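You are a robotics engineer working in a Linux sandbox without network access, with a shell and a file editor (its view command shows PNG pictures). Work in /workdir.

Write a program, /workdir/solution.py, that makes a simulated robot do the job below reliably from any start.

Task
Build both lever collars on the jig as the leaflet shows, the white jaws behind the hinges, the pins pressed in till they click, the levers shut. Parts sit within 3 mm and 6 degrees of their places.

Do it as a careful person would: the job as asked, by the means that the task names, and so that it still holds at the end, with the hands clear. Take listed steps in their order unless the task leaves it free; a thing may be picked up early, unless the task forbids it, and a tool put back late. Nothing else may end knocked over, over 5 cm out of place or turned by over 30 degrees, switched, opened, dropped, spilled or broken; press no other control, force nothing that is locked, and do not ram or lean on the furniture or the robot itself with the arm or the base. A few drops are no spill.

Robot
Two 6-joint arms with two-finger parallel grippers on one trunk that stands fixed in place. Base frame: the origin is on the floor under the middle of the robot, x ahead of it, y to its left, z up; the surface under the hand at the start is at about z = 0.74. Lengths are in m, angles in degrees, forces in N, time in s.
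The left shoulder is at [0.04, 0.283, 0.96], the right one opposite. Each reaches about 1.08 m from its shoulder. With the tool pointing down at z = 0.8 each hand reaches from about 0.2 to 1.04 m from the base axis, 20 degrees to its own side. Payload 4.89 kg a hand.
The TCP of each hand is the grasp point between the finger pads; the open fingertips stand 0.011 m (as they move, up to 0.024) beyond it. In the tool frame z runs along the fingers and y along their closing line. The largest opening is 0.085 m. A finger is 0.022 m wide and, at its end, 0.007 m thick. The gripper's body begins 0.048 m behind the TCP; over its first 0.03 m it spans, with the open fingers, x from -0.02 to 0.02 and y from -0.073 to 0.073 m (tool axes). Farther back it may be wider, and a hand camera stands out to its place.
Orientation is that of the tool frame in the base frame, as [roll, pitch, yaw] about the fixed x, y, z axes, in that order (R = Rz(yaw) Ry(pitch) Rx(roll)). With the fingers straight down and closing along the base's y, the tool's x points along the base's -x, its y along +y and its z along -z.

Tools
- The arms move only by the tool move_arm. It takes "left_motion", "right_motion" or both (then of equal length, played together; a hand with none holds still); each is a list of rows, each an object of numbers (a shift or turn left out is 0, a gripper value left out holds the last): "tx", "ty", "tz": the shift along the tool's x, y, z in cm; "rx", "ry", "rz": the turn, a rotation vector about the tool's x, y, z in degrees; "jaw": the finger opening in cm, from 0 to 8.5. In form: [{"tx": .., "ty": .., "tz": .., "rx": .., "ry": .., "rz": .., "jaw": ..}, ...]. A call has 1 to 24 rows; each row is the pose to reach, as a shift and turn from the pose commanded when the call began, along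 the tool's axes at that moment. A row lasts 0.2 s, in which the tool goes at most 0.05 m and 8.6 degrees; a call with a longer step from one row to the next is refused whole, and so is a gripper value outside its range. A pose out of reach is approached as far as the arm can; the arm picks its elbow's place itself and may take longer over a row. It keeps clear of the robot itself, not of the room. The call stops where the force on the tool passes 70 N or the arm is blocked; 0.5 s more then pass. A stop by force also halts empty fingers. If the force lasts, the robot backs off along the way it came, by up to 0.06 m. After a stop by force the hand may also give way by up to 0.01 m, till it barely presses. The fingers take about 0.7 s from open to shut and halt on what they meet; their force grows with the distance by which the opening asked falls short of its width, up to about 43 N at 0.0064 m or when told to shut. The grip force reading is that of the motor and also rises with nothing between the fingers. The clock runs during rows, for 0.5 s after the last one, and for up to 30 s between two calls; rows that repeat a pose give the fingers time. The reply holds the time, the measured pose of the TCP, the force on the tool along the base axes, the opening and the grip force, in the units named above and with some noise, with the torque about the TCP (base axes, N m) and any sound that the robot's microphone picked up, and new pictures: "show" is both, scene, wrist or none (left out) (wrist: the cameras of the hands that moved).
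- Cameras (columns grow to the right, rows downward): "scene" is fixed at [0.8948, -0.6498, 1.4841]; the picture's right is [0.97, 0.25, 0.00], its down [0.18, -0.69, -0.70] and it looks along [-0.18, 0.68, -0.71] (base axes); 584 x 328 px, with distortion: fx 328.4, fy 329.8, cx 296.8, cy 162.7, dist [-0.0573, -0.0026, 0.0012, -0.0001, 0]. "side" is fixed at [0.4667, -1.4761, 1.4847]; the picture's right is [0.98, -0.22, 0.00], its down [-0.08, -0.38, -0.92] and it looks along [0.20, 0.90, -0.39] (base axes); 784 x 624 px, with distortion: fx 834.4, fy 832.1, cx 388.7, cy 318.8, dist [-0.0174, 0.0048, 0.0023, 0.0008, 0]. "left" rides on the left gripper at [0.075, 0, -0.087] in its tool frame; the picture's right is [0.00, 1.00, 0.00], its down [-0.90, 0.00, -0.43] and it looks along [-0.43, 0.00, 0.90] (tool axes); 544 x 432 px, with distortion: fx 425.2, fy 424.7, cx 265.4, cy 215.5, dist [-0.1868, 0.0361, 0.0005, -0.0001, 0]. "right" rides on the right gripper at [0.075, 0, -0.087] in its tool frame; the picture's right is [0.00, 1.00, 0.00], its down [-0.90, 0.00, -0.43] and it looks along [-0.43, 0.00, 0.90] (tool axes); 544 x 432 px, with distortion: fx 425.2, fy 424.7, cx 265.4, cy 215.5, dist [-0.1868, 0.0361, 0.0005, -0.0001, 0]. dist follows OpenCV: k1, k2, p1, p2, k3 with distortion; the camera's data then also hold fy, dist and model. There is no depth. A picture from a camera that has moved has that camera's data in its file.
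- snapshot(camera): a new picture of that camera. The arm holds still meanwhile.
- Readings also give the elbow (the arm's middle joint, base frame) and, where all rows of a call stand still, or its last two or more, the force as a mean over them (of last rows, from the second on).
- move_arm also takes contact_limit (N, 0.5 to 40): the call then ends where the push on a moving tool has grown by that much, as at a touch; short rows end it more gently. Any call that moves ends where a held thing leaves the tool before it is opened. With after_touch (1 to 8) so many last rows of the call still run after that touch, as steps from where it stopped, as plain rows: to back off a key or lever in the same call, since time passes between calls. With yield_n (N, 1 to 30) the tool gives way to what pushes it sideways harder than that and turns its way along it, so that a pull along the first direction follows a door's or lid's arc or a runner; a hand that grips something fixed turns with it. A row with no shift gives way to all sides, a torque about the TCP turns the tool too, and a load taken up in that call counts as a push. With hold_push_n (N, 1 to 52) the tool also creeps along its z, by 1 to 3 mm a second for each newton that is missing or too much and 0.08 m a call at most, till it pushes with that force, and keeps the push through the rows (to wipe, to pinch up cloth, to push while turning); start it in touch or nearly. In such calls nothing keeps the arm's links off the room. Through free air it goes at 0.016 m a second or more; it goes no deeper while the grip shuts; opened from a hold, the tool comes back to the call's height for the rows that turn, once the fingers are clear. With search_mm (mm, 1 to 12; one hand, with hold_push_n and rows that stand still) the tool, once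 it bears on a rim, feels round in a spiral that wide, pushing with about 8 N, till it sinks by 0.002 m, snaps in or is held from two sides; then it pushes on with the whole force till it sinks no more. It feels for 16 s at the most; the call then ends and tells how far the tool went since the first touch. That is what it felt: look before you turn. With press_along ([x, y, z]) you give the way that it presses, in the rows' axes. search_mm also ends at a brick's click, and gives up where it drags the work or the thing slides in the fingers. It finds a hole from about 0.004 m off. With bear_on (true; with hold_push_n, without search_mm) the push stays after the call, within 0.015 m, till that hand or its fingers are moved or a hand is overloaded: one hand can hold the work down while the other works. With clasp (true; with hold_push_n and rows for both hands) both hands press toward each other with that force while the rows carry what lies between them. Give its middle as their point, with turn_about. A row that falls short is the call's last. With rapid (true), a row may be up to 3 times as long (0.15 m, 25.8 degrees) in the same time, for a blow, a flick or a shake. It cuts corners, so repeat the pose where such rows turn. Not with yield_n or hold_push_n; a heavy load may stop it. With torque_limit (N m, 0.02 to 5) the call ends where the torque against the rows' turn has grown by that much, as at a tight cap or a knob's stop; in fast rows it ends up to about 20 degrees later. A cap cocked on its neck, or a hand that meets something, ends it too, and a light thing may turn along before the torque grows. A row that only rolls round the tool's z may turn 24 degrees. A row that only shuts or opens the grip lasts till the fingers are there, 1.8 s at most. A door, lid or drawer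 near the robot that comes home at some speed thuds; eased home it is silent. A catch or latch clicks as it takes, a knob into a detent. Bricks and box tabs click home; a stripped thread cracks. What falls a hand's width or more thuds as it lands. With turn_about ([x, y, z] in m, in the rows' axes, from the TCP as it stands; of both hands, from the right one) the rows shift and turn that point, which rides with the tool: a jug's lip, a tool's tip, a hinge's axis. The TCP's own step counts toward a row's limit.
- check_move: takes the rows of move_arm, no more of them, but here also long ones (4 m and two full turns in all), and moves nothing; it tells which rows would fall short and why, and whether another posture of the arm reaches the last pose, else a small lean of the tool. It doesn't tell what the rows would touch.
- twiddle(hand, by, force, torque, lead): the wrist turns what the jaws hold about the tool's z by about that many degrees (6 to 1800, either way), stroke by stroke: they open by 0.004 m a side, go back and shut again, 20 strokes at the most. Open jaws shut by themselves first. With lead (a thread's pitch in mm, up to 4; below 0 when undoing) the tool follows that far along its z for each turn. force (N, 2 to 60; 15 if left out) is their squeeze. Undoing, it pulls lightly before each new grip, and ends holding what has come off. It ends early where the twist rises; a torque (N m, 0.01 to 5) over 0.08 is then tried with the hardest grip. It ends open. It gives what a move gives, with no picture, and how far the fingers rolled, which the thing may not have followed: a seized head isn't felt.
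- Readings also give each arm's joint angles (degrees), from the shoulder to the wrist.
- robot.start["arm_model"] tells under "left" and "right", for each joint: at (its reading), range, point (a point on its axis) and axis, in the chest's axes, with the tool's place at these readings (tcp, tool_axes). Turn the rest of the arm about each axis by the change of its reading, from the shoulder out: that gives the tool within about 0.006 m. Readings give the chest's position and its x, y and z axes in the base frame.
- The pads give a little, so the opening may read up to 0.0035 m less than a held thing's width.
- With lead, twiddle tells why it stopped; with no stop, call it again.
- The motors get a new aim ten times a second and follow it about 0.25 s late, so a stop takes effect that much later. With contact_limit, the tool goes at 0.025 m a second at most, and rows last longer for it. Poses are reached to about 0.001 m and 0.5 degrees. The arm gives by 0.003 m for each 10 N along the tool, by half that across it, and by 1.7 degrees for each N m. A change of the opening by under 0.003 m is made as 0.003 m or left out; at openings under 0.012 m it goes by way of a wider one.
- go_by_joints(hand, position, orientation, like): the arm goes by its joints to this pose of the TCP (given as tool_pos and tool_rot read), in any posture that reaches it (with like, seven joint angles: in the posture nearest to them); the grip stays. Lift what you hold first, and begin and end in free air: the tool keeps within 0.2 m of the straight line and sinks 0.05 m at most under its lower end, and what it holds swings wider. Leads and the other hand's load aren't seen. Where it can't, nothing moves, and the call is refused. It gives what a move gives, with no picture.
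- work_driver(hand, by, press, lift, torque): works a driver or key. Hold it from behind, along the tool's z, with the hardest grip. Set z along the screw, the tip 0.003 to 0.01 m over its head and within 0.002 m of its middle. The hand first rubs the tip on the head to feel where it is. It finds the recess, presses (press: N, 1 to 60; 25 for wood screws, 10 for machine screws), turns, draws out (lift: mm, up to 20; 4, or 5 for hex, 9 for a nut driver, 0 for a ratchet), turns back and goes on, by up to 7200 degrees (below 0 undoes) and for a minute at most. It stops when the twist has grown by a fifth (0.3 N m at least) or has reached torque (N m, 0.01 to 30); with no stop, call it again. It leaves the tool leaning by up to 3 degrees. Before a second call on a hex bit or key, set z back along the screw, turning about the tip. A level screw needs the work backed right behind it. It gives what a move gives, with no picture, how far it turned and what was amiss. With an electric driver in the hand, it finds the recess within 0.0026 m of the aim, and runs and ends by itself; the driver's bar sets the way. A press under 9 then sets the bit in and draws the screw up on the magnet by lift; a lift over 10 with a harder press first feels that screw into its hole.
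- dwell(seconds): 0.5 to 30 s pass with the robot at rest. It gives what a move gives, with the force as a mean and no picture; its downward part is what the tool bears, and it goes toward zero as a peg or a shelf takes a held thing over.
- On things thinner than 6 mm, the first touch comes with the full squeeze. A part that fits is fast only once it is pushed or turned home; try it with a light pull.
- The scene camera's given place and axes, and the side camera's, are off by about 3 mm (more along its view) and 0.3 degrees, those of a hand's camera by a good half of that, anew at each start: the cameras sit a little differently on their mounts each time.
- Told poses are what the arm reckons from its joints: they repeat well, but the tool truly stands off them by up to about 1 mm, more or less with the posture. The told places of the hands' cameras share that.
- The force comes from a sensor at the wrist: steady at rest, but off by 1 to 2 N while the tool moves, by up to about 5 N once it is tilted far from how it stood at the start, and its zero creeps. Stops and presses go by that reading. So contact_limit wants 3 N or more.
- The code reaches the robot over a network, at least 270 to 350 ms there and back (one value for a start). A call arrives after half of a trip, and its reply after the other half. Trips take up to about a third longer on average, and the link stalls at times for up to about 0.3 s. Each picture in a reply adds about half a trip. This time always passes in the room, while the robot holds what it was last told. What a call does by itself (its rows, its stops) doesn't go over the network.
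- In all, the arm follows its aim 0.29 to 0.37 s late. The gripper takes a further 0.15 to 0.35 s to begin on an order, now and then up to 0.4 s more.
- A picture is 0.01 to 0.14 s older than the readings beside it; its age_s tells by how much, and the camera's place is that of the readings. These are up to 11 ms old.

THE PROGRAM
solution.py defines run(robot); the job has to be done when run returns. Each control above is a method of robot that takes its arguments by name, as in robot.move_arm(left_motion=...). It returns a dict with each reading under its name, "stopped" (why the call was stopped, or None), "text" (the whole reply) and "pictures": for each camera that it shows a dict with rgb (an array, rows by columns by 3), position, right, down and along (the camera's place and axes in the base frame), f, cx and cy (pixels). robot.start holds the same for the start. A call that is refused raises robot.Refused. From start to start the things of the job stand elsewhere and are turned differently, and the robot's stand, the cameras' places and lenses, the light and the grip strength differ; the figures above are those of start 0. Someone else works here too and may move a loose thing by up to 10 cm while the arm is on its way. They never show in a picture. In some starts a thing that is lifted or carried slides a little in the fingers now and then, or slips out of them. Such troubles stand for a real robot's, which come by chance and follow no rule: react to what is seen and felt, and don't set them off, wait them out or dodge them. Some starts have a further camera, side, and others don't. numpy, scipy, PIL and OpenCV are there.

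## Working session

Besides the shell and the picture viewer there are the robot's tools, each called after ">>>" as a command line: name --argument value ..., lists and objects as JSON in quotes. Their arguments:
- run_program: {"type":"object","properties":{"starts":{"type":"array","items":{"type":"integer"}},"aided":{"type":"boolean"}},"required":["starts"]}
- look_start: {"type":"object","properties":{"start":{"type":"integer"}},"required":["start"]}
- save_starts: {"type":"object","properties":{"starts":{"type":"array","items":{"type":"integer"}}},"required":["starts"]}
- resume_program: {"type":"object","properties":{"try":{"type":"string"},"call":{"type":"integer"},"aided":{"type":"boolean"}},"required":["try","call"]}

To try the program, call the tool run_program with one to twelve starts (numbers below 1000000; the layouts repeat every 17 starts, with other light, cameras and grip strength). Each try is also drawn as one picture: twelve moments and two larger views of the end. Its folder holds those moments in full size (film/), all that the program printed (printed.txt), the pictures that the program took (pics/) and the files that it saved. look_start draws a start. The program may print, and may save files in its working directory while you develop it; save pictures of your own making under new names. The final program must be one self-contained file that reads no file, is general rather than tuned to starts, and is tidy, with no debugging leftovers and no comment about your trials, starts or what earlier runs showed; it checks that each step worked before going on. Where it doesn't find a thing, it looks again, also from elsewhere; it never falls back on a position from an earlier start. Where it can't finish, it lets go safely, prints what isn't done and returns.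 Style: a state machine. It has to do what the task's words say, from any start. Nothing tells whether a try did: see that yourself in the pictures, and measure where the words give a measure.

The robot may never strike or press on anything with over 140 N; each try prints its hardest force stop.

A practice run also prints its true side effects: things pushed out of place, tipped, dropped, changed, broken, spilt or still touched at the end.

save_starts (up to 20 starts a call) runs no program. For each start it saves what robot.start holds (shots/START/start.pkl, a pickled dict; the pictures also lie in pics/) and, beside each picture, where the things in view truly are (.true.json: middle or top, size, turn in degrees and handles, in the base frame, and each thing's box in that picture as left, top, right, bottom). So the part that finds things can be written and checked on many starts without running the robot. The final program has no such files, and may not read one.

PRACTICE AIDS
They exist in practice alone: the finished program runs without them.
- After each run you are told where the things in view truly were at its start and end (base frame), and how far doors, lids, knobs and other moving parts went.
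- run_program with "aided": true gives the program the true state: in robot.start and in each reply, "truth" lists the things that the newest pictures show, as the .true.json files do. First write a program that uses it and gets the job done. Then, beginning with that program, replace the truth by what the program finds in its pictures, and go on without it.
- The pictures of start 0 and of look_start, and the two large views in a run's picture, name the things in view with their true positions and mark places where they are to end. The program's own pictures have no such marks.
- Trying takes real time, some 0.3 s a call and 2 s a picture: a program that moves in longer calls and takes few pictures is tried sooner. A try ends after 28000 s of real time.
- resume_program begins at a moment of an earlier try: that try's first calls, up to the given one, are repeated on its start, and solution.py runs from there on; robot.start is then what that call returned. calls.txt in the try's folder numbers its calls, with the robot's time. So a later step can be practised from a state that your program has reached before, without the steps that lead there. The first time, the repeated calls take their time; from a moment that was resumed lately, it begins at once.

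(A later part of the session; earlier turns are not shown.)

```bash
cd /workdir && cat src/h_job.py
```

```text
# ----------------------------------------------------------------------------
# The job, as a state machine.
# ----------------------------------------------------------------------------

LEVER_OPEN = turn(Z, -12)                        # how a lever stands until it is pinned
LEVER_BESIDE = shift(0.5, 19.5) @ turn(Z, -38)   # on the rib, before it slides between the lugs
# Heights over the seat: where a part enters, where it is surely in, where it is let go; and a step of search.
ENTRIES = {RING: (5, 2.7, -2, 1.4), PAD: (31, 25, 17, 0.7), JAW: (31, 25, 17, 0.7), PIN: (35, 23.5, 17, 1.3)}
BESIDE_HOLE = (-10.5, 0)                         # on the ring's top, from the hinge
SEARCH_PATTERN = np.r_[[(0, 0), (0, 0)], circle(1, 4), circle(1.7, 6, 45)]
SLIDE_GAPS = (0.55, 0.9, 0.3, 0.55, 1.2)         # between a sliding lever and the rib, try by try
PRESS_FORCES = {PIN: (15, 25, 35, 45, 52, 52), PAD: (8, 20), JAW: (8, 20)}
LANE = 62.0                                      # from the rings' axes to where parts are carried past
TRIES_PER_STEP, MOST_TROUBLES = 10, 60


def note(*words):
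    print(*words)


def raised(T, level):
    return shift(z=max(level - T[2, 3], 0)) @ T


def levelled(T, onto):
    """The pose T with the height and the tilt of `onto`."""
    return onto @ nudge(difference(onto, T) * (1, 1, 0, 0, 0, 1))


class Step:
    """One item of the leaflet: a part of some kind goes to its seat on the jig or on the ring of an earlier step.

    `after` are the steps that must be done first.  A step that `shuts` an earlier one turns that one's lever home.
    """

    def __init__(self, name, kind, local, on, after=(), shuts=None):
        self.name, self.kind, self.local, self.on, self.after, self.shuts = name, kind, local, on, after, shuts
        self.part, self.done, self.clicked, self.failures = None, False, False, 0

    @property
    def base(self):
        return self.on.part if isinstance(self.on, Step) else self.on

    @property
    def seat(self):
        return self.base.at @ self.local

    def error(self, at):
        """Shift and turn from the seat to a part's pose."""
        return min((difference(self.seat, at @ spin) for spin in self.kind.alike), key=lambda v: np.abs(v[3:]).sum())

    def engaged(self, part):
        """Whether the part is in its seat already, so that it is to be set right there."""
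        v = self.error(part.at)
        aside, above, tilt = {RING: (3, 2.5, 6), LEVER: (14, 3.5, 10), PIN: (2.5, 32, 9)}.get(self.kind, (2.5, 26, 9))
        return np.hypot(*v[:2]) < aside and -3.5 < v[2] < above and np.hypot(*v[3:5]) < tilt and -70 < v[5] < 15

    def sits(self):
        """Whether a ring or a lever is where the step is to bring it."""
        v = self.error(self.part.at)
        if self.kind is LEVER:
            return -2.5 < v[5] < 4.5 if self.shuts else np.hypot(*v[:2]) < 1.3 and -26 < v[5] < 4
        return np.hypot(*v[:2]) < 2 and abs(v[5]) < 1.8

    def doubt(self):
        """The steps on which this one builds are to be checked again."""
        for earlier in self.after:
            earlier.done = False

    def stations(self, part):
        if self.kind is LEVER:
            return [self.seat @ LEVER_OPEN] + [self.seat @ LEVER_BESIDE] * (not self.engaged(part))
        return [self.seat @ shift(z=max(ENTRIES[self.kind][2], 0))]


def leaflet(jig):
    rings = [Step(f"ring {k + 1}", RING, boss, jig) for k, boss in enumerate(BOSSES)]
    jaws = [Step(f"jaw in {ring.name}", JAW, SLOTS[0], ring, [ring]) for ring in rings]
    pads = [Step(f"pad {k} in {ring.name}", PAD, SLOTS[k], ring, [ring]) for ring in rings for k in (1, 2, 3)]
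    levers = [Step(f"lever of {ring.name}", LEVER, HINGE @ shift(z=LEDGE_HEIGHT), ring, [ring]) for ring in rings]
    pins = [Step(f"pin of {lever.on.name}", PIN, HINGE @ shift(z=1), lever.on, [lever.on, lever]) for lever in levers]
    shuts = [Step(f"shutting the {lever.name}", LEVER, lever.local, lever.on, [lever.on, lever, pin], lever)
             for lever, pin in zip(levers, pins)]
    return rings + jaws + pads + levers + pins + shuts


class Job:
    """Each state is a method that returns the next one."""

    def __init__(self, robot):
        self.link = Link(robot)
        self.hands = self.left, self.right = Hand(self.link, "left"), Hand(self.link, "right")
        self.world = self.step = self.leg = self.held = self.picked_at = self.origin = None
        self.hand, self.steps, self.troubles, self.inspections = self.right, [], 0, 0

    def run(self):
        state = self.find_jig
        while state:
            try:
                state = state()
            except (Trouble, self.link.robot.Refused) as trouble:
                note("trouble:", trouble)
                self.troubles += 1
                if self.step:
                    self.step.failures += 1
                state = self.recover if self.troubles < MOST_TROUBLES + 5 else None
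        undone = [step.name for step in self.steps if not step.done]
        print("not done: " + ", ".join(undone or ["the whole job"]) if undone or not self.steps else "both collars are built")

    # -- moving and looking ---------------------------------------------------

    def go(self, *goals, **options):
        stopped = self.hand.move(*goals, **options)
        self.check_hold(stopped)
        if stopped:
            raise Trouble(stopped)

    def feel(self, *goals, limit=4.0, step=2.0):
        """Goes slowly through the goals.  Tells whether a touch ended the move."""
        stopped = self.hand.move(*goals, step=step, swing=2.5, contact_limit=limit)
        self.check_hold(stopped)
        return bool(stopped)

    def check_hold(self, stopped):
        part = self.held
        if part and (self.hand.opening < self.leg.grip.width - 3.5 or "left the tool" in (stopped or "")):
            self.held = None
            part.ride(None)
            if np.hypot(*self.step.error(part.at)[:2]) < 15:
                self.step.part = part    # it may have fallen into its seat
            else:
                part.lose(glimpsed=False)
            raise Trouble(f"the {part.kind.name} has left the fingers")

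    def tool_for(self, at):
        """The tool's pose with the held part at this pose."""
        return at @ inv(self.held.local)

    def clear_level(self, tools, jaw=None):
        """The lowest height of the tool at which it passes over everything with these poses."""
        gripper = Gripper(*sorted((self.hand.opening, self.hand.opening if jaw is None else jaw)))
        points = np.r_[gripper.fingers, gripper.body]
        if self.held:
            points = np.r_[points, apply(self.held.local, self.held.kind.skin[::3])]
        relief, tools = Relief(self.world, self.held), np.array(tools)
        placed = carried(tools, points)
        rise = np.maximum(relief.rise(placed, 10) + (14 if self.held else 9),
                          relief.rise(Posture(self.hand, tools).joints, 60) + 65)
        if apart(tools[0], tools[-1])[0] > 40:    # things may have been moved meanwhile
            rise = np.maximum(rise, self.world.board.at[2, 3] + 50 - placed[..., 2].min(-1))
        return (tools[:, 2, 3] + rise).max()

    def way_round(self, goal):
        """The stops by which a small held part passes beside the open rings instead of over them."""
        part, jig = self.held, self.world.jig.at
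        start, end = (apply(inv(jig) @ T @ part.local, part.kind.middle)[:2] for T in (self.hand.aim, goal))
        axes = np.array(BOSSES)[:, :2, 3]
        gaps = np.linalg.norm(np.linspace(start, end, 60)[:, None] - axes, axis=-1)
        if np.all(gaps.min(0) > np.minimum(gaps[[0, -1]].min(0) - 3, 45)):
            return []
        for lane in sorted(axes[0, 0] + np.array([-LANE, LANE]), key=lambda x: abs(x - end[0]) + 0.1 * abs(x - start[0])):
            ys = np.clip((start[1], end[1]), axes[1, 1] - LANE, axes[0, 1] + LANE)
            stops = [pose(jig[:3, :2] @ ((lane, y) - end)) @ goal for y in ys]
            if np.all(Posture(self.hand, shift(z=25) @ np.array(stops)).strain < 4):
                return stops
        return []

    def travel(self, goal, jaw=None):
        """Rises as far as needed, crosses over, and comes down to the goal."""
        hand = self.hand
        stops = (self.way_round(goal) if self.held and self.held.kind is not RING else []) + [goal]
        way = [T for A, B in zip([hand.aim] + stops, stops) for T in hand.between(A, B, 10, 4)]
        level = self.clear_level([hand.aim] + way, jaw) if self.world else 950
        if level > hand.aim[2, 3] + 1:
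            self.go(raised(hand.aim, level), step=25)
        for remaining in (stops, [goal], [goal]):
            self.go(*[raised(T, level) for T in remaining], jaw=jaw, step=30 if self.held else 45)
            if apart(hand.aim, raised(goal, level))[0] < 1.5:
                break
        if level > goal[2, 3] + 0.5:
            self.go(goal, step=15)
        hand.parked = False
        if np.any(np.array(apart(hand.aim, goal)) > (3, 1.5)):
            raise Trouble("the arm fell short")

    def park(self):
        if not self.hand.parked:
            self.travel(upright((520, 360 * self.hand.side, 1020)), 85)
            self.hand.parked = True

    def use(self, hand):
        """Only one hand is over the work at a time."""
        if hand is not self.hand:
            self.park()
            self.hand = hand

    def views_of(self, points, distance, count, hands=None, earlier=()):
        """Looks at these points from several sides, all with one hand."""
        views = []
        for _ in range(count):
            hand, tool = vantage(hands or self.hands, self.world, np.reshape(points, (-1, 3)), distance, [*earlier, *views])
            self.use(hand)
            self.travel(tool, 85)
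            views.append(hand.look())
            hands = [hand]
        return views

    def look_from_above(self, height=45):
        """Rises from where the tool is, opens the fingers and looks."""
        aim = self.hand.aim
        self.go(raised(aim, max(aim[2, 3] + height, self.clear_level([aim], 85))), step=15)
        return self.hand.look(85)

    def sight(self, part, views, spread, guess=None, **options):
        return Sighting(part.kind, part.at if guess is None else guess, views, self.world.things(part), spread, **options)

    def refresh_base(self, views):
        """Measures anew where the jig and the step's ring stand."""
        jig, base = self.world.jig, self.step.base
        for part in dict.fromkeys((jig, base)):
            sighting = self.sight(part, views, (2, 2, 0.4, 0.05, 0.05, 0.5 if part is jig else 4), reaches=(12, 7, 4, 2.5, 2))
            if sighting.belief > 0.3:
                part.at = levelled(sighting.at, part.at)
            elif part is base and sighting.views:
                jig.lose()
                for step in self.step.after[:1]:
                    step.done = False
                raise Trouble(f"the {part.kind.name} is not where it was")

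    def refresh_held(self, view):
        """Measures where the held part sits in the fingers, in which it may have slid."""
        part = self.held
        level = unit(cross(self.hand.tool[:3, 1], Z))
        turned = np.linalg.norm(cross(self.hand.tool[2, :3], self.picked_at[2, :3]))

        def fit(along, down, slide=0.0, reaches=(6, 3, 2)):
            spread = (along + turned, 0.3, down, 0.2, along - 0.2 + turned, 1.0 if part.kind is LEVER else 0.3)
            return self.sight(part, [view], spread, shift(z=-slide) @ part.at, reaches=reaches,
                              axes=np.c_[level, cross(Z, level), Z])

        if part.kind is PIN:
            best = fit(0.5, 0.1)
        elif part.kind is LEVER:
            firm, slid = fit(0.5, 0.6), fit(2.5, 0.8, reaches=(14, 9, 6, 3, 2))
            best = slid if slid.belief > firm.belief and apart(slid.at, part.at)[0] > 2 else firm
        else:
            best = max((fit(0.5, 2, slide) for slide in (0, 3.5, 7)), key=lambda s: s.belief - 0.008 * apart(s.at, part.at)[0])
        if best.belief > 0.25:
            part.at = best.at

    def stand_on(self, height):
        """The held part has touched down on something at this height over its seat."""
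        self.held.at = shift(z=height - self.step.error(self.held.at)[2]) @ self.held.at

    def let_go(self):
        part, self.held = self.held, None
        part.ride(None)
        self.hand.grip(self.leg.grip.opening)

    # -- states: getting to know the work place -------------------------------

    def find_jig(self):
        """Looks for the jig in the first pictures, and then from above, sweeping the table if need be."""
        for hand in self.hands:
            self.hand = hand
            self.park()
        first = sight_jig([View(picture) for picture in self.link.robot.start["pictures"].values()])
        places = [(x, y) for x in (720, 860) for y in (-100, 150, -350, 400)]
        for x, y in ([first.at[:2, 3]] if first else []) + places:
            self.use(self.left if y > 100 else self.right)
            self.travel(upright((min(x - 110, 700), y, 1030)), 85)
            jig = sight_jig([self.hand.look()])
            if jig and jig.belief > 0.35 and jig.shown > 0.6:
                self.world = World(jig.at)
                self.steps = leaflet(self.world.jig)
                return self.survey
        return self.finish

    def survey(self):
        """Calibrates both hand cameras on the jig, and looks over both ends of the board."""
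        world, views = self.world, {}
        for hand in (self.right, self.left):
            hand.mount = np.zeros(6)
            near = self.views_of(apply(world.jig.at, (0, 25 * hand.side, 0)), 210, 3, [hand])
            hand.mount, world.jig.at, score = calibrate(near, world.jig.at, [])
            if score < 0.45:
                raise Trouble("the jig can't be measured")
            places = [(0, -245)] if hand is self.right else [(0, 210), (0, 370)]
            views[hand] = [view for x, y in places for view in self.views_of(apply(world.board.at, (x, y, 0)), 320, 2, [hand])]
        world.board.at = world.jig.at @ inv(JIG_ON_BOARD)
        board = self.sight(world.board, views[self.right] + views[self.left], (5, 5, 0.2, 0.02, 0.02, 2))
        world.board.at = plumb(board.at)
        world.parts = []
        for place in RACK_PLACES:
            self.add([PAD, JAW], world.board.at @ place, views[self.right], (1.5, 4, 0.3, 0.05, 0.05, 2))
        for x, y in HOLDERS:
            self.add([PIN], world.board.at @ shift(x, y), views[self.right], (1, 1, 0.3, 0.05, 0.05, 0.05))
        for kind, count, home in ((RING, 2, (0, 290)), (LEVER, 2, (0, 290)), (JAW, 2, (-56, -245)), (PAD, 6, (-56, -245)),
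                                  (PIN, 2, (50, -235))):
            for _ in range(count - sum(part.kind is kind for part in world.parts)):
                part = Part(kind, world.board.at @ shift(*home), known=False)
                world.parts.append(part)
                sighting = search(world, kind, views[self.left], part.middle, 250) if home[1] > 0 else None
< truncated lines 306-418 >
...       views, spread = [self.hand.look()], (2, 2, 0.3, 0.2, 0.2, 0.05 if part.kind is PIN and part.at[2, 2] > 0.99 else 4)
        sighting = self.sight(part, views, spread, reaches=(10, 6, 3, 2))
        if part.kind in (PAD, JAW):
            turned = self.sight(part, views, spread, sighting.at @ part.kind.rivals[0], reaches=(4, 2))
            sighting = turned if turned.belief > sighting.belief + 0.15 and abs(part.at[2, 2]) > 0.9 else sighting
        if sighting.belief < 0.25:
            part.lose(glimpsed=False)
            raise Trouble(f"the {part.kind.name} is not where it was")
        change, part.at = apart(part.at, sighting.at), sighting.at
        return self.pick if change[0] < 4 and change[1] < 10 else self.plan

    def pick(self):
        leg, part, hand = self.leg, self.leg.part, self.hand
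        tool = part.at @ leg.spin @ leg.tool
        closing = tool[:3, 1]
        up = unit(Z - closing * closing[2])
        top = np.max(apply(part.at, part.shape.corners) @ up)
        fingers = apply(tool, leg.grip.gripper.fingers)
        over = max(top - fingers.dot(up).min() + 4, 8)
        low = leg.grip.opening < 25 and np.min(fingers[:, 2] - self.world.level(fingers)) < 1.5    # then the ground is felt for
        self.go(pose(up * max(hand.aim[2, 3] - tool[2, 3], over)) @ tool, jaw=leg.grip.opening)
        touched = (self.feel(pose(up * over) @ tool, limit=5, step=5)
                   or self.feel(pose(up * -3.5 * low) @ tool, step=1.5 if low else 3))
        if touched and apart(hand.tool, tool)[0] < 2.5 + low:
            self.go(shift(z=0.4 if low else 0.7) @ hand.tool)
        elif touched:
            part.lose()
            raise Trouble(f"the fingers met something on the way to the {part.kind.name}")
        if abs(hand.grip(0) - leg.grip.width) > 3:
            hand.grip(leg.grip.opening)
            part.lose()
            raise Trouble(f"the fingers missed the {part.kind.name}")
        part.at = shift(z=(hand.tool[2, 3] - tool[2, 3]) * (low and touched)) @ part.at @ leg.spin
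        self.held, self.picked_at, self.origin = part, hand.tool, part.at
        part.ride(hand)
        part.local[1, 3] = inv(leg.tool)[1, 3]
        if part is self.step.part:
            return self.align
        if part.kind is PIN and part.at[2, 2] > 0.8:
            self.go(pose(15 * part.at[:3, 2]) @ hand.aim, step=8)
        return self.set_down if leg.via is not None else self.slide_in if part.kind is LEVER else self.insert

    def set_down(self):
        """Stands the part where it can be taken in a better way."""
        part, via = self.held, self.leg.via
        self.travel(self.tool_for(shift(z=14) @ via))
        self.refresh_held(self.hand.look())
        self.go(self.tool_for(shift(z=8) @ via))
        if self.feel(self.tool_for(shift(z=-6) @ via), limit=3.5, step=1.5):
            self.go(shift(z=0.3) @ self.hand.tool)
        self.let_go()
        self.step.failures += 0.5
        sighting = self.sight(part, [self.look_from_above()], UPRIGHT, via, reaches=(12, 7, 4, 2))
        part.at = sighting.at
        if sighting.belief < 0.45:
            part.lose()
        return self.locate

    def insert(self):
        """Lowers a ring, pad, jaw or pin straight into its seat, trying round about if it is blocked."""
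        step, part = self.step, self.held
        mouth, inside, release, pitch = ENTRIES[part.kind]

        def tool_at(height, offset=(0, 0)):
            return self.tool_for(step.seat @ shift(*offset, height) @ self.leg.goal_spin)

        self.travel(tool_at(mouth + 12))
        if part.kind is PIN:    # a touch on the ring's top tells how far the point reaches
            self.go(tool_at(mouth + 7, BESIDE_HOLE), step=8)
            if self.feel(tool_at(mouth - 7, BESIDE_HOLE), limit=3.5, step=1.2):
                self.stand_on(mouth)
            self.go(tool_at(mouth + 4, BESIDE_HOLE), tool_at(mouth + 12), step=8)
        for attempt, offset in enumerate(pitch * SEARCH_PATTERN):
            if attempt in (0, 1, 6):
                view = self.hand.look()
                self.refresh_base([view])
                self.refresh_held(view)
            self.go(tool_at(mouth + 4, offset), step=8)
            touched = self.feel(tool_at(release, offset), limit=5)
            if touched and part.kind is PIN and inside < step.error(part.at)[2] < mouth - 3:
                self.feel(tool_at(release, offset), limit=9)
            height = step.error(part.at)[2]
            if height < inside:
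                break
            if touched and (0 if part.kind is PIN else -3) < height - mouth < 6:
                self.stand_on(mouth)
            self.go(tool_at(mouth + 4, offset), step=8)
        else:
            step.doubt()
            raise Trouble(f"the {part.kind.name} doesn't go in")
        if touched and part.kind is RING:
            self.go(shift(z=0.3) @ self.hand.tool)
        self.let_go()
        step.part = part
        return self.check

    def slide_in(self):
        """Stands a lever's barrel on the rib, which is as high as the lower lug, and slides it between the lugs."""
        step, part = self.step, self.held

        def tool_at(place, height):
            return self.tool_for(step.seat @ shift(z=height) @ place)

        outside = shift(8, 6) @ LEVER_BESIDE
        way = [LEVER_BESIDE @ nudge(t * difference(LEVER_BESIDE, LEVER_OPEN)) for t in np.linspace(0, 1, 4)]
        self.travel(tool_at(outside, 6))
        for gap in SLIDE_GAPS:
            view = self.hand.look()
            self.refresh_base([view])
            self.refresh_held(view)
            self.go(tool_at(outside, 4.5), tool_at(LEVER_BESIDE, 4.5), step=5)
            if self.feel(tool_at(LEVER_BESIDE, -8), limit=3.5, step=0.8):
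                self.stand_on(0)
                self.go(tool_at(LEVER_BESIDE, gap))
                path = [tool_at(place, gap) for place in way]
                self.feel(*path[1:], limit=3.5)
                self.refresh_base([self.hand.look()])
                if np.hypot(*step.error(part.at)[:2]) < 4:
                    return self.align
                self.feel(path[0], limit=6)
            self.go(tool_at(outside, 6), step=5)
        raise Trouble("the lever doesn't go between the lugs")

    def align(self):
        """Sets a held ring right on its boss, or a held lever under the pin's hole, and lets it go."""
        step, part = self.step, self.held
        goal = LEVER_OPEN if part.kind is LEVER else np.eye(4)
        if part is step.part:
            view = self.hand.look()
            self.refresh_base([view])
            self.refresh_held(view)
        for _ in range(3):
            now = levelled(part.at, step.seat)
            if np.all(np.array(apart(now, step.seat @ goal)) < (0.6, 1.5)):
                break
            self.feel(step.seat @ goal @ inv(now) @ self.hand.tool, limit=3.5, step=1)
            self.refresh_base([self.hand.look()])
        self.let_go()
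        step.part = part
        return self.check

    # -- states: checking, pressing, shutting ---------------------------------

    def measure(self, step, views):
        """Tells whether a step's part is seen in its seat, and takes note of how it lies there."""
        part, at = step.part, step.seat
        if part.kind in (PAD, JAW):
            others = self.world.things(part)
            seen = any(slot_filled(Thing(part.shape, at @ shift(-play)), views, others) for play in (0, 1.5))
        elif part.kind is PIN:
            best = max((self.sight(part, views, (0.5, 0.5, 2, 1, 1, 0.05), at @ shift(z=height), reaches=(5, 3, 2))
                        for height in range(0, 31, 6)), key=lambda s: s.belief)
            seen, at = best.belief > 0.17, best.at
        else:
            guesses = [at @ turn(Z, -angle) for angle in (0, 12, 24, 36)] if step.shuts else [levelled(part.at, at)]
            play = 0.5 if step.shuts else 2
            best = max((self.sight(part, views, (play, play, 0.3, 0.3, 0.3, 5), guess, reaches=(10, 6, 3, 2))
                        for guess in guesses), key=lambda s: s.belief)
            seen, at = best.belief > 0.25, levelled(best.at, at)
        if seen:
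            part.at = at
            part.ride(step.base)
        return seen

    def check(self):
        """Looks at the part that has just been let go."""
        views = [self.look_from_above()]
        self.refresh_base(views)
        return self.verdict if self.measure(self.step, views) else self.check_again

    def check_again(self):
        """Looks at the step's seat from two sides."""
        step, part = self.step, self.step.part
        skin = part.kind.skin[part.kind.skin[:, 2] > part.kind.skin[:, 2].max() - 1]
        views = self.views_of(apply(step.seat, skin[::len(skin) // 12]), 190, 2)
        self.refresh_base(views)
        if self.measure(step, views) and step.engaged(part):
            return self.verdict
        if step.shuts:
            raise Trouble("the pinned lever can't be seen")
        self.give_up_on(part)

    def give_up_on(self, part):
        """A part is not in its seat after all, and has to be found and fitted anew."""
        for step in self.steps:
            if step.part is part:
                step.part, step.done, step.clicked = None, False, False
                step.doubt()
        part.ride(None)
        part.lose(glimpsed=False)
        raise Trouble(f"the {part.kind.name} is not in its seat")

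    def verdict(self):
        step = self.step
        if step.kind in PRESS_FORCES:
            return self.press
        step.done = step.sits()
        step.failures += not step.done
        if step.done or step.failures >= TRIES_PER_STEP:
            return self.choose
        return self.shut if step.shuts else self.plan

    def press(self):
        """Feels with the closed fingertips how far a pin, pad or jaw is in, and presses it home."""
        step, part, is_pin = self.step, self.step.part, self.step.kind is PIN
        top = step.seat @ shift(z=part.shape.corners[:, 2].max() + fingertip(0))
        tools = np.array([top @ turn(Z, yaw) @ DOWN for yaw in range(0, 360, 30 if is_pin else 180)])
        hand, k = easiest(self.hands, shift(z=3) @ tools, SHUT_GRIPPER, Relief(self.world, part))
        self.use(hand)
        home = tools[k]
        self.travel(shift(z=36 if is_pin else 24) @ home, 0)
        hand.grip(0)
        touched = self.feel(shift(z=-4 if is_pin else 1.2) @ home, step=3)
        for force in PRESS_FORCES[part.kind]:
            if not touched or (hand.tool[2, 3] < home[2, 3] + 1.8 and (step.clicked or not is_pin)):
                break
            step.clicked |= "heard" in hand.play([hand.aim] * 8, hold_push_n=force)["text"]
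        proud = hand.tool[2, 3] - home[2, 3]
        self.go(shift(z=25 if touched else 5) @ hand.aim, step=12)
        if is_pin and not touched:
            self.give_up_on(part)
        if proud > 2:
            raise Trouble(f"the {part.kind.name} doesn't go home")
        part.at, step.done = step.seat, is_pin
        return self.choose if is_pin else self.square

    def square(self):
        """Pushes a pad or jaw flat against the back of its slot with the side of the closed fingers."""
        step = self.step
        turned = pose(axes=(inv(step.seat) @ self.hand.aim)[:3, :3])
        against = step.seat @ shift(-3.2 - 11, 0, 8 + fingertip(0)) @ turned
        before = pose(-7 * step.seat[:3, 0]) @ against
        self.go(raised(before, self.hand.aim[2, 3]), step=10)
        if not self.feel(before, step=4):
            self.feel(against, limit=3, step=1.5)
        self.go(raised(before, self.hand.aim[2, 3]), shift(z=35) @ before, step=10)
        step.done = True
        return self.choose

    def shut(self):
        """Swings a pinned lever home with the side of the closed fingers."""
        step, part = self.step, self.step.part

        def sweep(side, margin=7):
            """The tool's poses on the way, with its x along or against the lever's outward normal."""
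            finger = shift(-28.5, 50.6, 12) @ turn(Z, 37) @ shift(11, 0, fingertip(0)) @ turn(Z, 90 + 90 * side) @ DOWN
            angles = np.linspace(min(step.error(part.at)[5], 0) - margin, min(step.failures - 0.7, 3), 5)
            return [step.seat @ turn(Z, angle) @ finger for angle in angles]

        hand, k = easiest(self.hands, [sweep(side) for side in (1, -1)], SHUT_GRIPPER, Relief(self.world, part))
        self.use(hand)
        self.travel(shift(z=50) @ sweep((1, -1)[k])[0], 85)
        views = [hand.look()]
        self.refresh_base(views)
        if not self.measure(step, views):
            return self.check_again
        path = sweep((1, -1)[k])
        self.go(shift(z=50) @ path[0], jaw=0)
        hand.grip(0)
        if self.feel(path[0], step=4):
            raise Trouble("the fingers met something beside the lever")
        self.feel(*path[1:], limit=3.5)
        self.go(path[1], step=5)
        return self.check

    def inspect(self):
        """Looks both collars over, and takes up again what is amiss."""
        self.inspections += 1
        if self.inspections > 3:
            return self.finish
        amiss = []
        for ring in (step for step in self.steps if step.kind is RING and step.done):
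            self.step = ring
            views = self.views_of(apply(ring.seat, (15, 10, 25)), 220, 3)
            self.refresh_base(views)
            amiss += [step for step in self.steps if ring in (step, step.on) and step.done
                      and (step.kind is not LEVER or step.shuts)
                      and not (self.measure(step, views) and (step.kind in PRESS_FORCES or step.sits()))]
        for step in amiss:
            note("amiss:", step.name)
            step.done = False
        return self.choose if amiss else self.finish

    # -- states: getting out of trouble, and ending ---------------------------

    def recover(self):
        """Frees the hand: a held part is left in its seat, or put back, or lowered where it is."""
        part, hand = self.held, self.hand
        hand.aim = hand.tool
        if part and not self.step.engaged(part):
            if self.leg.via is not self.origin:
                self.leg.via = self.origin
                return self.set_down
            self.feel(shift(z=self.world.table - apply(part.at, part.shape.corners)[:, 2].min()) @ hand.aim, step=4)
        if part:
            self.let_go()
            part.lose()
        if self.world:
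            self.go(raised(hand.aim, self.clear_level([hand.aim], 85)), step=12)
        if self.troubles >= MOST_TROUBLES:
            return self.finish
        return self.find_jig if not self.world else self.locate if self.world.parts else self.survey

    def finish(self):
        self.step = None
        for hand in (self.hand, *self.hands):
            self.hand = hand
            self.park()


def run(robot):
    Job(robot).run()
```

```bash
cd /workdir && sed -n 296,422p src/h_job.py
```

```text
        for place in RACK_PLACES:
            self.add([PAD, JAW], world.board.at @ place, views[self.right], (1.5, 4, 0.3, 0.05, 0.05, 2))
        for x, y in HOLDERS:
            self.add([PIN], world.board.at @ shift(x, y), views[self.right], (1, 1, 0.3, 0.05, 0.05, 0.05))
        for kind, count, home in ((RING, 2, (0, 290)), (LEVER, 2, (0, 290)), (JAW, 2, (-56, -245)), (PAD, 6, (-56, -245)),
                                  (PIN, 2, (50, -235))):
            for _ in range(count - sum(part.kind is kind for part in world.parts)):
                part = Part(kind, world.board.at @ shift(*home), known=False)
                world.parts.append(part)
                sighting = search(world, kind, views[self.left], part.middle, 250) if home[1] > 0 else None
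                if sighting:
                    part.at, part.known = sighting.at, sighting.belief > 0.5 and sighting.at[2, 2] > 0.999
                    part.glimpsed = True
        return self.locate

    def add(self, kinds, at, views, spread):
        """Takes note of the part that stands at this place of a rack or holder, if one does."""
        best = max((Sighting(kind, at, views, self.world.things(), spread, (5, 3, 2)) for kind in kinds), key=lambda s: s.belief)
        if best.belief > 0.2:
            self.world.parts.append(Part(best.kind, best.at))

    def locate(self):
        """Finds the jig and every part whose place isn't known."""
        world = self.world
        if not world.jig.known:
            self.find_jig_again()
        for part in list(world.parts):
            if not part.known and not self.hunt(part):
                note(f"a {part.kind.name} can't be found")
                world.parts.remove(part)
        return self.choose

    def find_jig_again(self):
        """Looks for the jig, with all that is on it, where it was and wherever something blue is seen."""
        world, jig, earlier = self.world, self.world.jig, []
        last = jig.at
        for distance in (300, 380, 450):
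            views = self.views_of(last[:3, 3], distance, 2, earlier=earlier)
            earlier += views
            for guess in [last] + [levelled(at, last) for view in views for at in jig_guesses(view)]:
                jig.at = guess
                riders = [part for part in world.parts if part.base]
                sighting = Sighting(JIG, guess, views, riders, (15, 15, 0.3, 0.05, 0.05, 8), (14, 9, 5, 3))
                if sighting.belief > 0.4 and sighting.shown > 0.5:
                    jig.at, jig.known = levelled(sighting.at, last), True
                    return
            jig.at = last
        raise Trouble("the jig can't be seen")

    def hunt(self, part):
        """Looks for a part ever farther from where it was, and makes sure of it from close by."""
        world, kind, last = self.world, part.kind, part.middle * (1, 1, 0) + (0, 0, self.world.board.at[2, 3])
        far = 340 if kind in (RING, LEVER) else 270
        around = [last + 170 * flat(angle) for angle in range(90, 450, 60)]
        board = sorted(apply(world.board.at, spread_over((-80, -400, 0), (80, 400, 0), (2, 5, 1))),
                       key=lambda p: np.linalg.norm(p - last))
        if part.glimpsed and self.examine(part):
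            return True
        earlier = []
        for centre, distance in [(last, far), (last, 0.75 * far)] + [(p, far) for p in around + board if world.in_work_area(p)]:
            try:
                views = self.views_of(centre, distance, 2, earlier=earlier[-2:])
            except Trouble:
                continue
            earlier += views
            sighting = search(world, kind, views, centre, 0.5 * distance)
            if sighting:
                part.at = sighting.at
                if self.examine(part):
                    return True
        return False

    def examine(self, part):
        part.glimpsed = False
        points = apply(part.at, part.kind.skin[::len(part.kind.skin) // 25])
        views = self.views_of(points, 150 + part.kind.radius, 3)
        sighting = search(self.world, part.kind, views, part.middle, 25, [part.at])
        if sighting:
            part.at, part.known = sighting.at, True
        return part.known

    # -- states: fitting one part ---------------------------------------------

    def choose(self):
        """Takes the next step of the leaflet that can be done."""
        def possible(step):
            return (not step.done and step.failures < TRIES_PER_STEP and all(s.done for s in step.after)
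                    and (step.shuts or step.part or self.loose(step.kind)))

        self.step = step = next(filter(possible, self.steps), None)
        if not step:
            return self.inspect
        note("step:", step.name)
        if step.shuts:
            step.part = step.shuts.part
            return self.shut
        step.part = step.part or next(filter(step.engaged, self.loose(step.kind)), None)
        return self.check_again if step.part else self.plan

    def loose(self, kind):
        return [p for p in self.world.parts if p.kind is kind and not any(step.part is p for step in self.steps)]

    def plan(self):
        step = self.step
        parts = [step.part] if step.part else self.loose(step.kind)
        whim = 0.7 * max(step.failures - 1, 0)
        legs = [Leg(self.world, self.hands, part, step.stations(part), whim=whim) for part in parts]
        self.leg = min(legs, key=lambda leg: leg.cost + np.linalg.norm(leg.part.middle - step.seat[:3, 3]) / 300)
        if self.leg.cost > REGRASP + 4 and not step.engaged(self.leg.part):
            self.leg = min((Leg(self.world, self.hands, part, step.stations(part), True, whim) for part in parts[:2]),
                           key=lambda leg: leg.cost)
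        if not np.isfinite(self.leg.cost):
            self.leg.part.lose()
            raise Trouble(f"no way to take the {step.kind.name}")
        return self.approach

    def approach(self):
        """Hovers over the part and measures its place once more."""
        leg, part = self.leg, self.leg.part
        self.use(leg.hand)
        tool = part.at @ leg.spin @ leg.tool
        self.travel(raised(tool, max(tool[2, 3] + 50, self.clear_level([tool], 85))), 85)
        views, spread = [self.hand.look()], (2, 2, 0.3, 0.2, 0.2, 0.05 if part.kind is PIN and part.at[2, 2] > 0.99 else 4)
        sighting = self.sight(part, views, spread, reaches=(10, 6, 3, 2))
        if part.kind in (PAD, JAW):
            turned = self.sight(part, views, spread, sighting.at @ part.kind.rivals[0], reaches=(4, 2))
            sighting = turned if turned.belief > sighting.belief + 0.15 and abs(part.at[2, 2]) > 0.9 else sighting
```

```bash
cd /workdir && cat src/f_find.py src/e_world.py
```

```text
# ----------------------------------------------------------------------------
# Finding the parts in the pictures.
# ----------------------------------------------------------------------------

# How far a part may be from a guess: shifts and turns along the base axes.
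FREE, UPRIGHT = (5, 5, 5, 7, 7, 10), (4, 4, 0.3, 0.05, 0.05, 8)


def moved(kind, at, v, axes=None):
    """The pose after a shift v[:3] and a turn v[3:] about the part's middle, along these axes or the base's."""
    frame = pose(apply(at, kind.middle), axes)
    return frame @ nudge(v) @ inv(frame) @ at


class Sighting:
    """A part's shape fitted to the views from a guess.  `belief` tells how well it agrees with them (0 to 1)."""

    def __init__(self, kind, guess, views, others, spread, reaches=(8, 5, 3, 2), axes=None):
        middle = apply(guess, kind.middle)
        near = [t for t in others if t.kind in (BOARD, JIG) or np.linalg.norm(t.middle - middle) < kind.radius + 110]
        self.kind, self.at, self.belief, self.shown = kind, guess, 0.0, 0.0
        self.views = [view for view in views if view.inside(view.project(apply(guess, kind.skin[::5]))).mean() > 0.1]
        if not self.views:
            return
        self.fit = Fit(lambda v: [(view, view.at, [Thing(kind.shape, moved(kind, guess, v, axes))], near + view.hiding)
                                  for view in self.views], spread, reaches)
        self.at = moved(kind, guess, self.fit.v, axes)
        self.edges = self.fit.agree[self.fit.outline].sum() / max(self.fit.outline.sum(), 12)
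        shares, grids = zip(*[pixels_on(Thing(kind.shape, self.at), view, near) for view in self.views])
        likenesses = np.concatenate([view.like(kind.stuff, grid) for view, grid in zip(self.views, grids)])
        self.shown, self.colour = sum(shares), likenesses.sum() / max(len(likenesses), 8)
        self.belief = self.edges * (1 if kind is JIG else self.colour ** 2)


def pixels_on(thing, view, others, count=22):
    """The share of a thing that a view should show, and a grid of pixels that should show it."""
    pixels = view.project(apply(thing.at, thing.shape.corners))
    grid = spread_over(pixels.min(0), pixels.max(0), (count, count))
    grid = grid[thing.cast(view.at[:3, 3], view.rays(grid))[1] == thing.shape.stuffs[0]]
    shown = view.inside(grid) & (cast([thing] + others + view.hiding, view.at[:3, 3], view.rays(grid))[3] == 0)
    return shown.sum() / max(len(grid), 1), grid[shown]


def slot_filled(pad, views, others):
    """Whether the views show that a pad or jaw at this pose hides the ring behind it."""
    bare = []
    for view in views:
        grid = pixels_on(pad, view, others, 40)[1]
        bare.append(view.like(ORANGE, grid[cast(others, view.at[:3, 3], view.rays(grid))[1] == ORANGE]))
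    bare = np.concatenate(bare)
    return len(bare) > 25 and bare.mean() < 0.55


def rested(world, kind, at):
    """The pose at rest on a level top that is close to this pose, if there is one."""
    down = max(kind.downs, key=lambda d: -(at[:3, :3] @ d)[2])
    points = apply(at, kind.skin)
    levels = world.level(points)
    laid = kind.laid(at, down, levels.max())
    distance, angle = np.linalg.norm(apply(laid, kind.middle) - apply(at, kind.middle)), apart(laid, at)[1]
    return laid if distance < 3.5 and angle < 9 and np.mean(levels == levels.max()) > 0.5 else None


def squared(kind, at):
    """A pin's pose with its y level; it looks the same however it is turned about its axis."""
    if kind is not PIN or abs(at[2, 2]) > 0.999:
        return at
    y = unit(cross(at[:3, 2], -Z))
    return pose(at[:3, 3], np.c_[cross(y, at[:3, 2]), y, at[:3, 2]])


def settle(world, kind, guess, views, others):
    """Fits a part in any pose, tries the poses that look alike, and prefers rest on a level top."""
    best = Sighting(kind, guess, views, others, FREE)
    if best.belief > 0.15:
        rivals = [Sighting(kind, squared(kind, best.at) @ rival, views, others, FREE, (4, 2)) for rival in kind.rivals]
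        best = max([best] + rivals, key=lambda s: s.belief)
        best.belief -= 0.16 if kind is PIN else 0.08
        for laid in (rested(world, kind, squared(kind, at)) for at in (best.at, guess)):
            if laid is not None:
                best = max(best, Sighting(kind, laid, views, others, UPRIGHT, (4, 2.5, 2)), key=lambda s: s.belief)
    best.at = squared(kind, best.at)
    return best


class Clues:
    """The edges in a view that could belong to a kind of part and that the known things don't explain."""

    def __init__(self, view, kind, known, distance):
        self.view, self.power = view, 2 if kind.stuff in (WHITE, STEEL) else 1
        self.scale = view.focal[0] / distance
        covered = view.cover(known + view.hiding, (ORANGE, BLACK, WHITE, FINGER))
        if self.power == 2:
            free = 1 - cv2.dilate(covered | view.wireframe(known), np.ones((5, 5), np.uint8))
            slope = gradient(lightness(view.rgb), 1.0)
            sharp = np.maximum(np.abs(slope) - 1.15 * np.abs(gradient(lightness(view.rgb), 3.0)) - 0.004, 0)
            plain = cv2.dilate(view.likeness(kind.stuff), np.ones((3, 3), np.uint8))
            field = (slope / (np.abs(slope) + 1e-6)) ** 2 * np.tanh(sharp / 0.015) * free * plain
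            self.field = 1.5 * ndimage.gaussian_filter(field, 0.55 * self.scale)
        else:
            blur = max(1.2, kind.radius / 18 * self.scale)
            self.field = -gradient(view.likeness(kind.stuff) * (1 - cv2.dilate(covered, np.ones((5, 5), np.uint8))), blur)
            self.field *= 2.5 * blur
        self.field[[0, -1]] = self.field[:, [0, -1]] = 0

    def any_near(self, point, radius):
        x, y = self.view.project(point)
        box = np.clip(np.array([y, y, x, x]) + np.array([-1, 1, -1, 1]) * radius * self.scale, 0, None).astype(int)
        return np.sum(np.abs(self.field[box[0]:box[1], box[2]:box[3]]) > 0.3) > 30

    def votes(self, thing, middle, shifts):
        """How well the thing's outline meets the edges, for each shift of it."""
        pixels, outward, length = outline(self.view, thing)
        offsets = self.view.project(middle + shifts) - self.view.project(middle)
        x, y = (np.clip(pixels[:, k] + offsets[:, k, None] + 0.5, 0, self.view.size[k] - 1).astype(np.int32) for k in (0, 1))
        return ((self.field[y, x] @ outward.conj() ** self.power).real - 0.15 * len(pixels)) * length / self.scale


def outline(view, thing, size=160, every=6):
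    """Pixels on a thing's outline, the outward direction at each, and the length that each stands for."""
    pixels = view.project(apply(thing.at, thing.shape.corners))
    zoom = (size - 4) / np.ptp(pixels, axis=0).max()
    corner = pixels.min(0) - 2 / zoom
    points = np.round((pixels - corner) * zoom).astype(np.int32)
    mask = np.zeros((size, size), np.uint8)
    for own in np.split(points, np.cumsum([len(s.corners) for s in thing.shape.solids])[:-1]):
        cv2.fillConvexPoly(mask, cv2.convexHull(own), 1)
    loops = [c[:, 0] @ (1, 1j) for c in cv2.findContours(mask, cv2.RETR_LIST, cv2.CHAIN_APPROX_NONE)[0] if len(c) > 20]
    at = np.concatenate([loop[::every] for loop in loops])
    chord = np.concatenate([(np.roll(loop, -every // 2) - np.roll(loop, every // 2))[::every] for loop in loops])
    return np.c_[at.real, at.imag] / zoom + corner, 1j * chord / (np.abs(chord) + 1e-6), np.abs(chord).mean() / zoom


def gradient(image, blur):
    """The slope of a picture as complex numbers."""
    dy, dx = np.gradient(cv2.GaussianBlur(image.astype(np.float32), (0, 0), blur))
    return dx + 1j * dy


def perches(world, relief, kind, spot, reach, step):
    """Shifts within reach of a spot on the table, up to all heights at which a part may rest on something."""
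    count, room = int(2 * reach / step) + 1, int(0.6 * kind.radius)
    shifts = spread_over((-reach, -reach, 0), (reach, reach, 64), (count, count, 17))
    feet = spot + shifts
    floor = np.min([world.level(feet + room * flat(angle)) for angle in range(0, 360, 90)], 0)
    return shifts[(feet[:, 2] > floor - 2.5) & (relief.rise(feet[:, None], room) > -2.5)]


def guesses(world, relief, kind, clues, spots, reach, rests):
    """The most promising poses of a part within reach of the spots: at rest on a level top, or tilted from there."""
    def best_shifted(at, shifts):
        middle = apply(at, kind.middle)
        votes = sum((c.votes(Thing(kind.shape, at), middle, shifts) for c in clues if c.any_near(middle + shifts.mean(0), 1.5 * reach)),
                    np.zeros(len(shifts)))
        return votes.max(), pose(shifts[votes.argmax()]) @ at

    def distinct(found, count):
        chosen = []
        for votes, at in sorted(found, key=lambda f: -f[0]):
            if votes > 0 and len(chosen) < count and all(np.any(np.array(apart(at, other)) > (kind.radius / 2, 25))
                                                         for _, other in chosen):
                chosen.append((votes, at))
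        return chosen

    step, found = kind.radius / 14, []
    places = [(spot, perches(world, relief, kind, spot, reach, step)) for spot in spots]
    for rest in rests:
        at_rest = [best_shifted(pose(spot) @ turn(Z, yaw) @ rest, shifts) for spot, shifts in places for yaw in range(0, 360, 10)]
        found += distinct(at_rest, 12 // len(rests))
    shifts = spread_over((-2 * step,) * 3, (2 * step,) * 3, (7, 7, 5))
    turns = np.c_[np.zeros((6, 3)), np.r_[np.eye(3), -np.eye(3)]]
    climbed = []
    for votes, at in found:
        for angle in (14, 14, 7, 7):
            tilted = [best_shifted(moved(kind, at, v * angle), shifts) for v in turns]
            better = max(tilted, key=lambda f: f[0])
            votes, at = better if better[0] > 1.08 * votes else (votes, at)
        climbed.append((votes, at))
    return [at for _, at in distinct(climbed, 7)]


def plausible(world, relief, kind, at):
    """Whether a part could be at this pose: borne by something, and inside of nothing."""
    points = apply(at, kind.skin)
    return (world.in_work_area(points.mean(0)) and relief.rise(points, 2) > -5 and points[:, 2].min() > world.table - 4
            and all(np.mean(thing.gap(points) < -2.5) < 0.03 for thing in world.things()))


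def pin_in_hole(world, views, around, radius):
    """The best sighting of a further pin that stands in a holder or a hinge, or leans in an upper lug."""
    known, mouth = world.things(), shift(z=RING_HEIGHT - 2.5)
    leaning = [mouth @ turn(flat(angle), 17) @ shift(z=-3.5) for angle in range(0, 360, 45)]
    holes = [(world.board.at @ shift(x, y), [np.eye(4)]) for x, y in HOLDERS]
    holes += [(ring.at @ HINGE, leaning + [shift(z=z) for z in range(3, 34, 6)]) for ring in known if ring.kind is RING]
    sightings = [Sighting(PIN, hole @ stand, views, known, (0.7, 0.7, 1.5, 3, 3, 0.05), (6, 4, 2.5, 2))
                 for hole, stands in holes if np.linalg.norm((hole[:3, 3] - around)[:2]) < radius
                 and not any(t.kind is PIN and np.linalg.norm((t.middle - hole[:3, 3])[:2]) < 6 for t in known)
                 for stand in stands]
    return max((s for s in sightings if s.shown > 0.3 and s.belief > 0.3), key=lambda s: s.belief, default=None)


def search(world, kind, views, around, radius, hints=()):
    """The best sighting of a part of this kind, other than the known ones, within the radius of a point."""
    known, relief, reach = world.things(), Relief(world), 0.5 * kind.radius + 14
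    clues = [Clues(view, kind, known, np.linalg.norm(view.at[:3, 3] - around)) for view in views]
    steps = np.arange(-20, 21) * 2 * reach
    spots = [np.r_[around[:2] + (x, y), world.table] for x in steps for y in steps if np.hypot(x, y) < radius + reach]
    spots = [spot for spot in spots if world.in_work_area(spot, reach)
             and any(c.any_near(spot + (0, 0, 20), 1.5 * reach + 8) for c in clues)]
    best = pin_in_hole(world, views, around, radius) if kind is PIN else None
    for rests, enough in ((kind.rests[:kind.likely], 0.3), (kind.rests[kind.likely:], 0.55)):
        if best and best.belief > 0.5:
            break
        for guess in [*hints, *guesses(world, relief, kind, clues, spots, reach, rests)]:
            sighting = settle(world, kind, guess, views, known)
            if (sighting.shown > 0.7 and sighting.belief > max(enough, best.belief if best else 0)
                    and plausible(world, relief, kind, sighting.at)):
                best = sighting
    return best


def jig_guesses(view):
    """Poses of the jig that blue patches in a view suggest."""
    count, labels, stats, _ = cv2.connectedComponentsWithStats((view.likeness(BLUE) > 0.5).astype(np.uint8))
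    for k in np.flatnonzero(stats[1:, cv2.CC_STAT_AREA] > 250) + 1:
        points = view.on_level(np.argwhere(labels == k)[:, ::-1], TABLE + BOARD_THICKNESS + JIG_THICKNESS)
        centre, (width, length), angle = cv2.minAreaRect(points[:, :2].astype(np.float32))
        if 40 < min(width, length) < 160 and max(width, length) < 290 and 400 < centre[0] < 1050 and abs(centre[1]) < 600:
            yaw = (angle + 90 * (width > length) + 90) % 180 - 90
            yield shift(*centre, points[0, 2]) @ turn(Z, yaw)


def sight_jig(views):
    """The best sighting of the bare jig in these views, if any."""
    sightings = [Sighting(JIG, guess, [view], [], (15, 15, 0.3, 0.05, 0.05, 8), (14, 9, 5, 3))
                 for view in views for guess in jig_guesses(view)]
    return max(sightings, key=lambda s: s.belief * s.shown, default=None)


def calibrate(views, jig, others):
    """How a hand's camera truly sits and where the jig is, from views of the jig between the open fingers."""
    opening = np.mean([view.opening for view in views])
    h, t = opening / 2, fingertip(opening)
    links = [((-11, h + 7, t - 40), (13, h + 20, t - 11)), ((-20, h - 3, t - 60), (20, h + 31, t - 36))]
    pads, links = finger_shape(opening), box_shape(FINGER, mirrored(links))

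    def jig_at(v):
        return jig @ nudge(np.r_[v[6:9], 0, 0, v[9]])

    def scenes(v):
        return [scene for view in views for camera in [view.at @ nudge(v[:6])] for scene in (
            (view, camera, [Thing(JIG.shape, jig_at(v))], others + view.hiding),
            (view, camera, [Thing(pads, view.tool)], [Thing(links, view.tool)]))]

    fit = Fit(scenes, (1.8, 1.8, 3, 0.2, 0.2, 0.2, 5, 5, 2, 2), (12, 8, 5, 3, 2))
    return fit.v[:6], jig_at(fit.v), fit.score


# ----------------------------------------------------------------------------
# What is known of the work place.
# ----------------------------------------------------------------------------

class Part(Thing):
    """A thing of the job.  One that is fitted or held rides on its `base`."""

    def __init__(self, kind, at, known=True):
        self.kind, self.base, self.known, self.glimpsed = kind, None, known, False
        super().__init__(kind.shape, at)

    @property
    def at(self):
        return self.local if self.base is None else self.base.at @ self.local

    @at.setter
    def at(self, at):
        self.local = at if self.base is None else inv(self.base.at) @ at

    @property
    def middle(self):
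        return apply(self.at, self.kind.middle)

    def ride(self, base):
        at, self.base = self.at, base
        self.at = at

    def lose(self, glimpsed=True):
        """Its place is to be found anew.  One that was `glimpsed` is likely to be close to its last pose."""
        self.known, self.glimpsed = False, glimpsed


class World:
    """The board, the jig and the parts."""

    def __init__(self, jig):
        self.jig, self.board, self.parts = Part(JIG, plumb(jig)), Part(BOARD, plumb(jig) @ inv(JIG_ON_BOARD)), []

    @property
    def table(self):
        return self.board.at[2, 3] - BOARD_THICKNESS

    def things(self, *but):
        return [p for p in [self.board, self.jig] + self.parts if p.known and p not in but]

    def level(self, points):
        """The height of the table, the board or the jig under each point."""
        heights = np.full(len(points), self.table)
        for plate in (self.board, self.jig):
            within = np.abs(apply(inv(plate.at), points)[:, :2]) < plate.shape.solids[0].corners.max(0)[:2]
            heights[within.all(1) & plate.known] = plate.at[2, 3]
        return heights

    def in_work_area(self, point, margin=0.0):
        x, y, _ = apply(inv(self.board.at), point)
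        return -172 - margin < x < 175 + margin and abs(y) < 520 + margin


class Relief:
    """The heights of all that stands about, on a grid of 1 mm."""

    def __init__(self, world, *but):
        centre = world.board.at[:2, 3]
        self.corner, self.wall, self._grown = centre - (500, 750), centre[1] + WALL, {}
        self.heights = np.full((900, 1500), world.table, np.float32)
        self.heights[665:] = world.table + 60 + 0.6 * np.arange(235)[:, None]    # the leaflet's stand and the tray
        solids = [apply(thing.at, solid.corners) for thing in world.things(*but) for solid in thing.shape.solids]
        for corners in sorted(solids, key=lambda c: c[:, 2].max()):
            hull = cv2.convexHull(np.round((corners[:, 1::-1] - self.corner[::-1]) * 16).astype(np.int32))
            cv2.fillConvexPoly(self.heights, hull, float(corners[:, 2].max()), shift=4)

    def rise(self, points, margin=0):
        """How far the points must be raised to pass over all that is within the margin of them."""
        if margin not in self._grown:
            form = cv2.MORPH_ELLIPSE if margin < 12 else cv2.MORPH_RECT
            self._grown[margin] = cv2.dilate(self.heights, cv2.getStructuringElement(form, (2 * margin + 1,) * 2))
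        i, j = (np.clip(points[..., k] - (self.corner[k] - 0.5), 0, n - 1).astype(np.int32)
                for k, n in enumerate(self.heights.shape))
        return (self._grown[margin][i, j] - points[..., 2]).max(-1)
```

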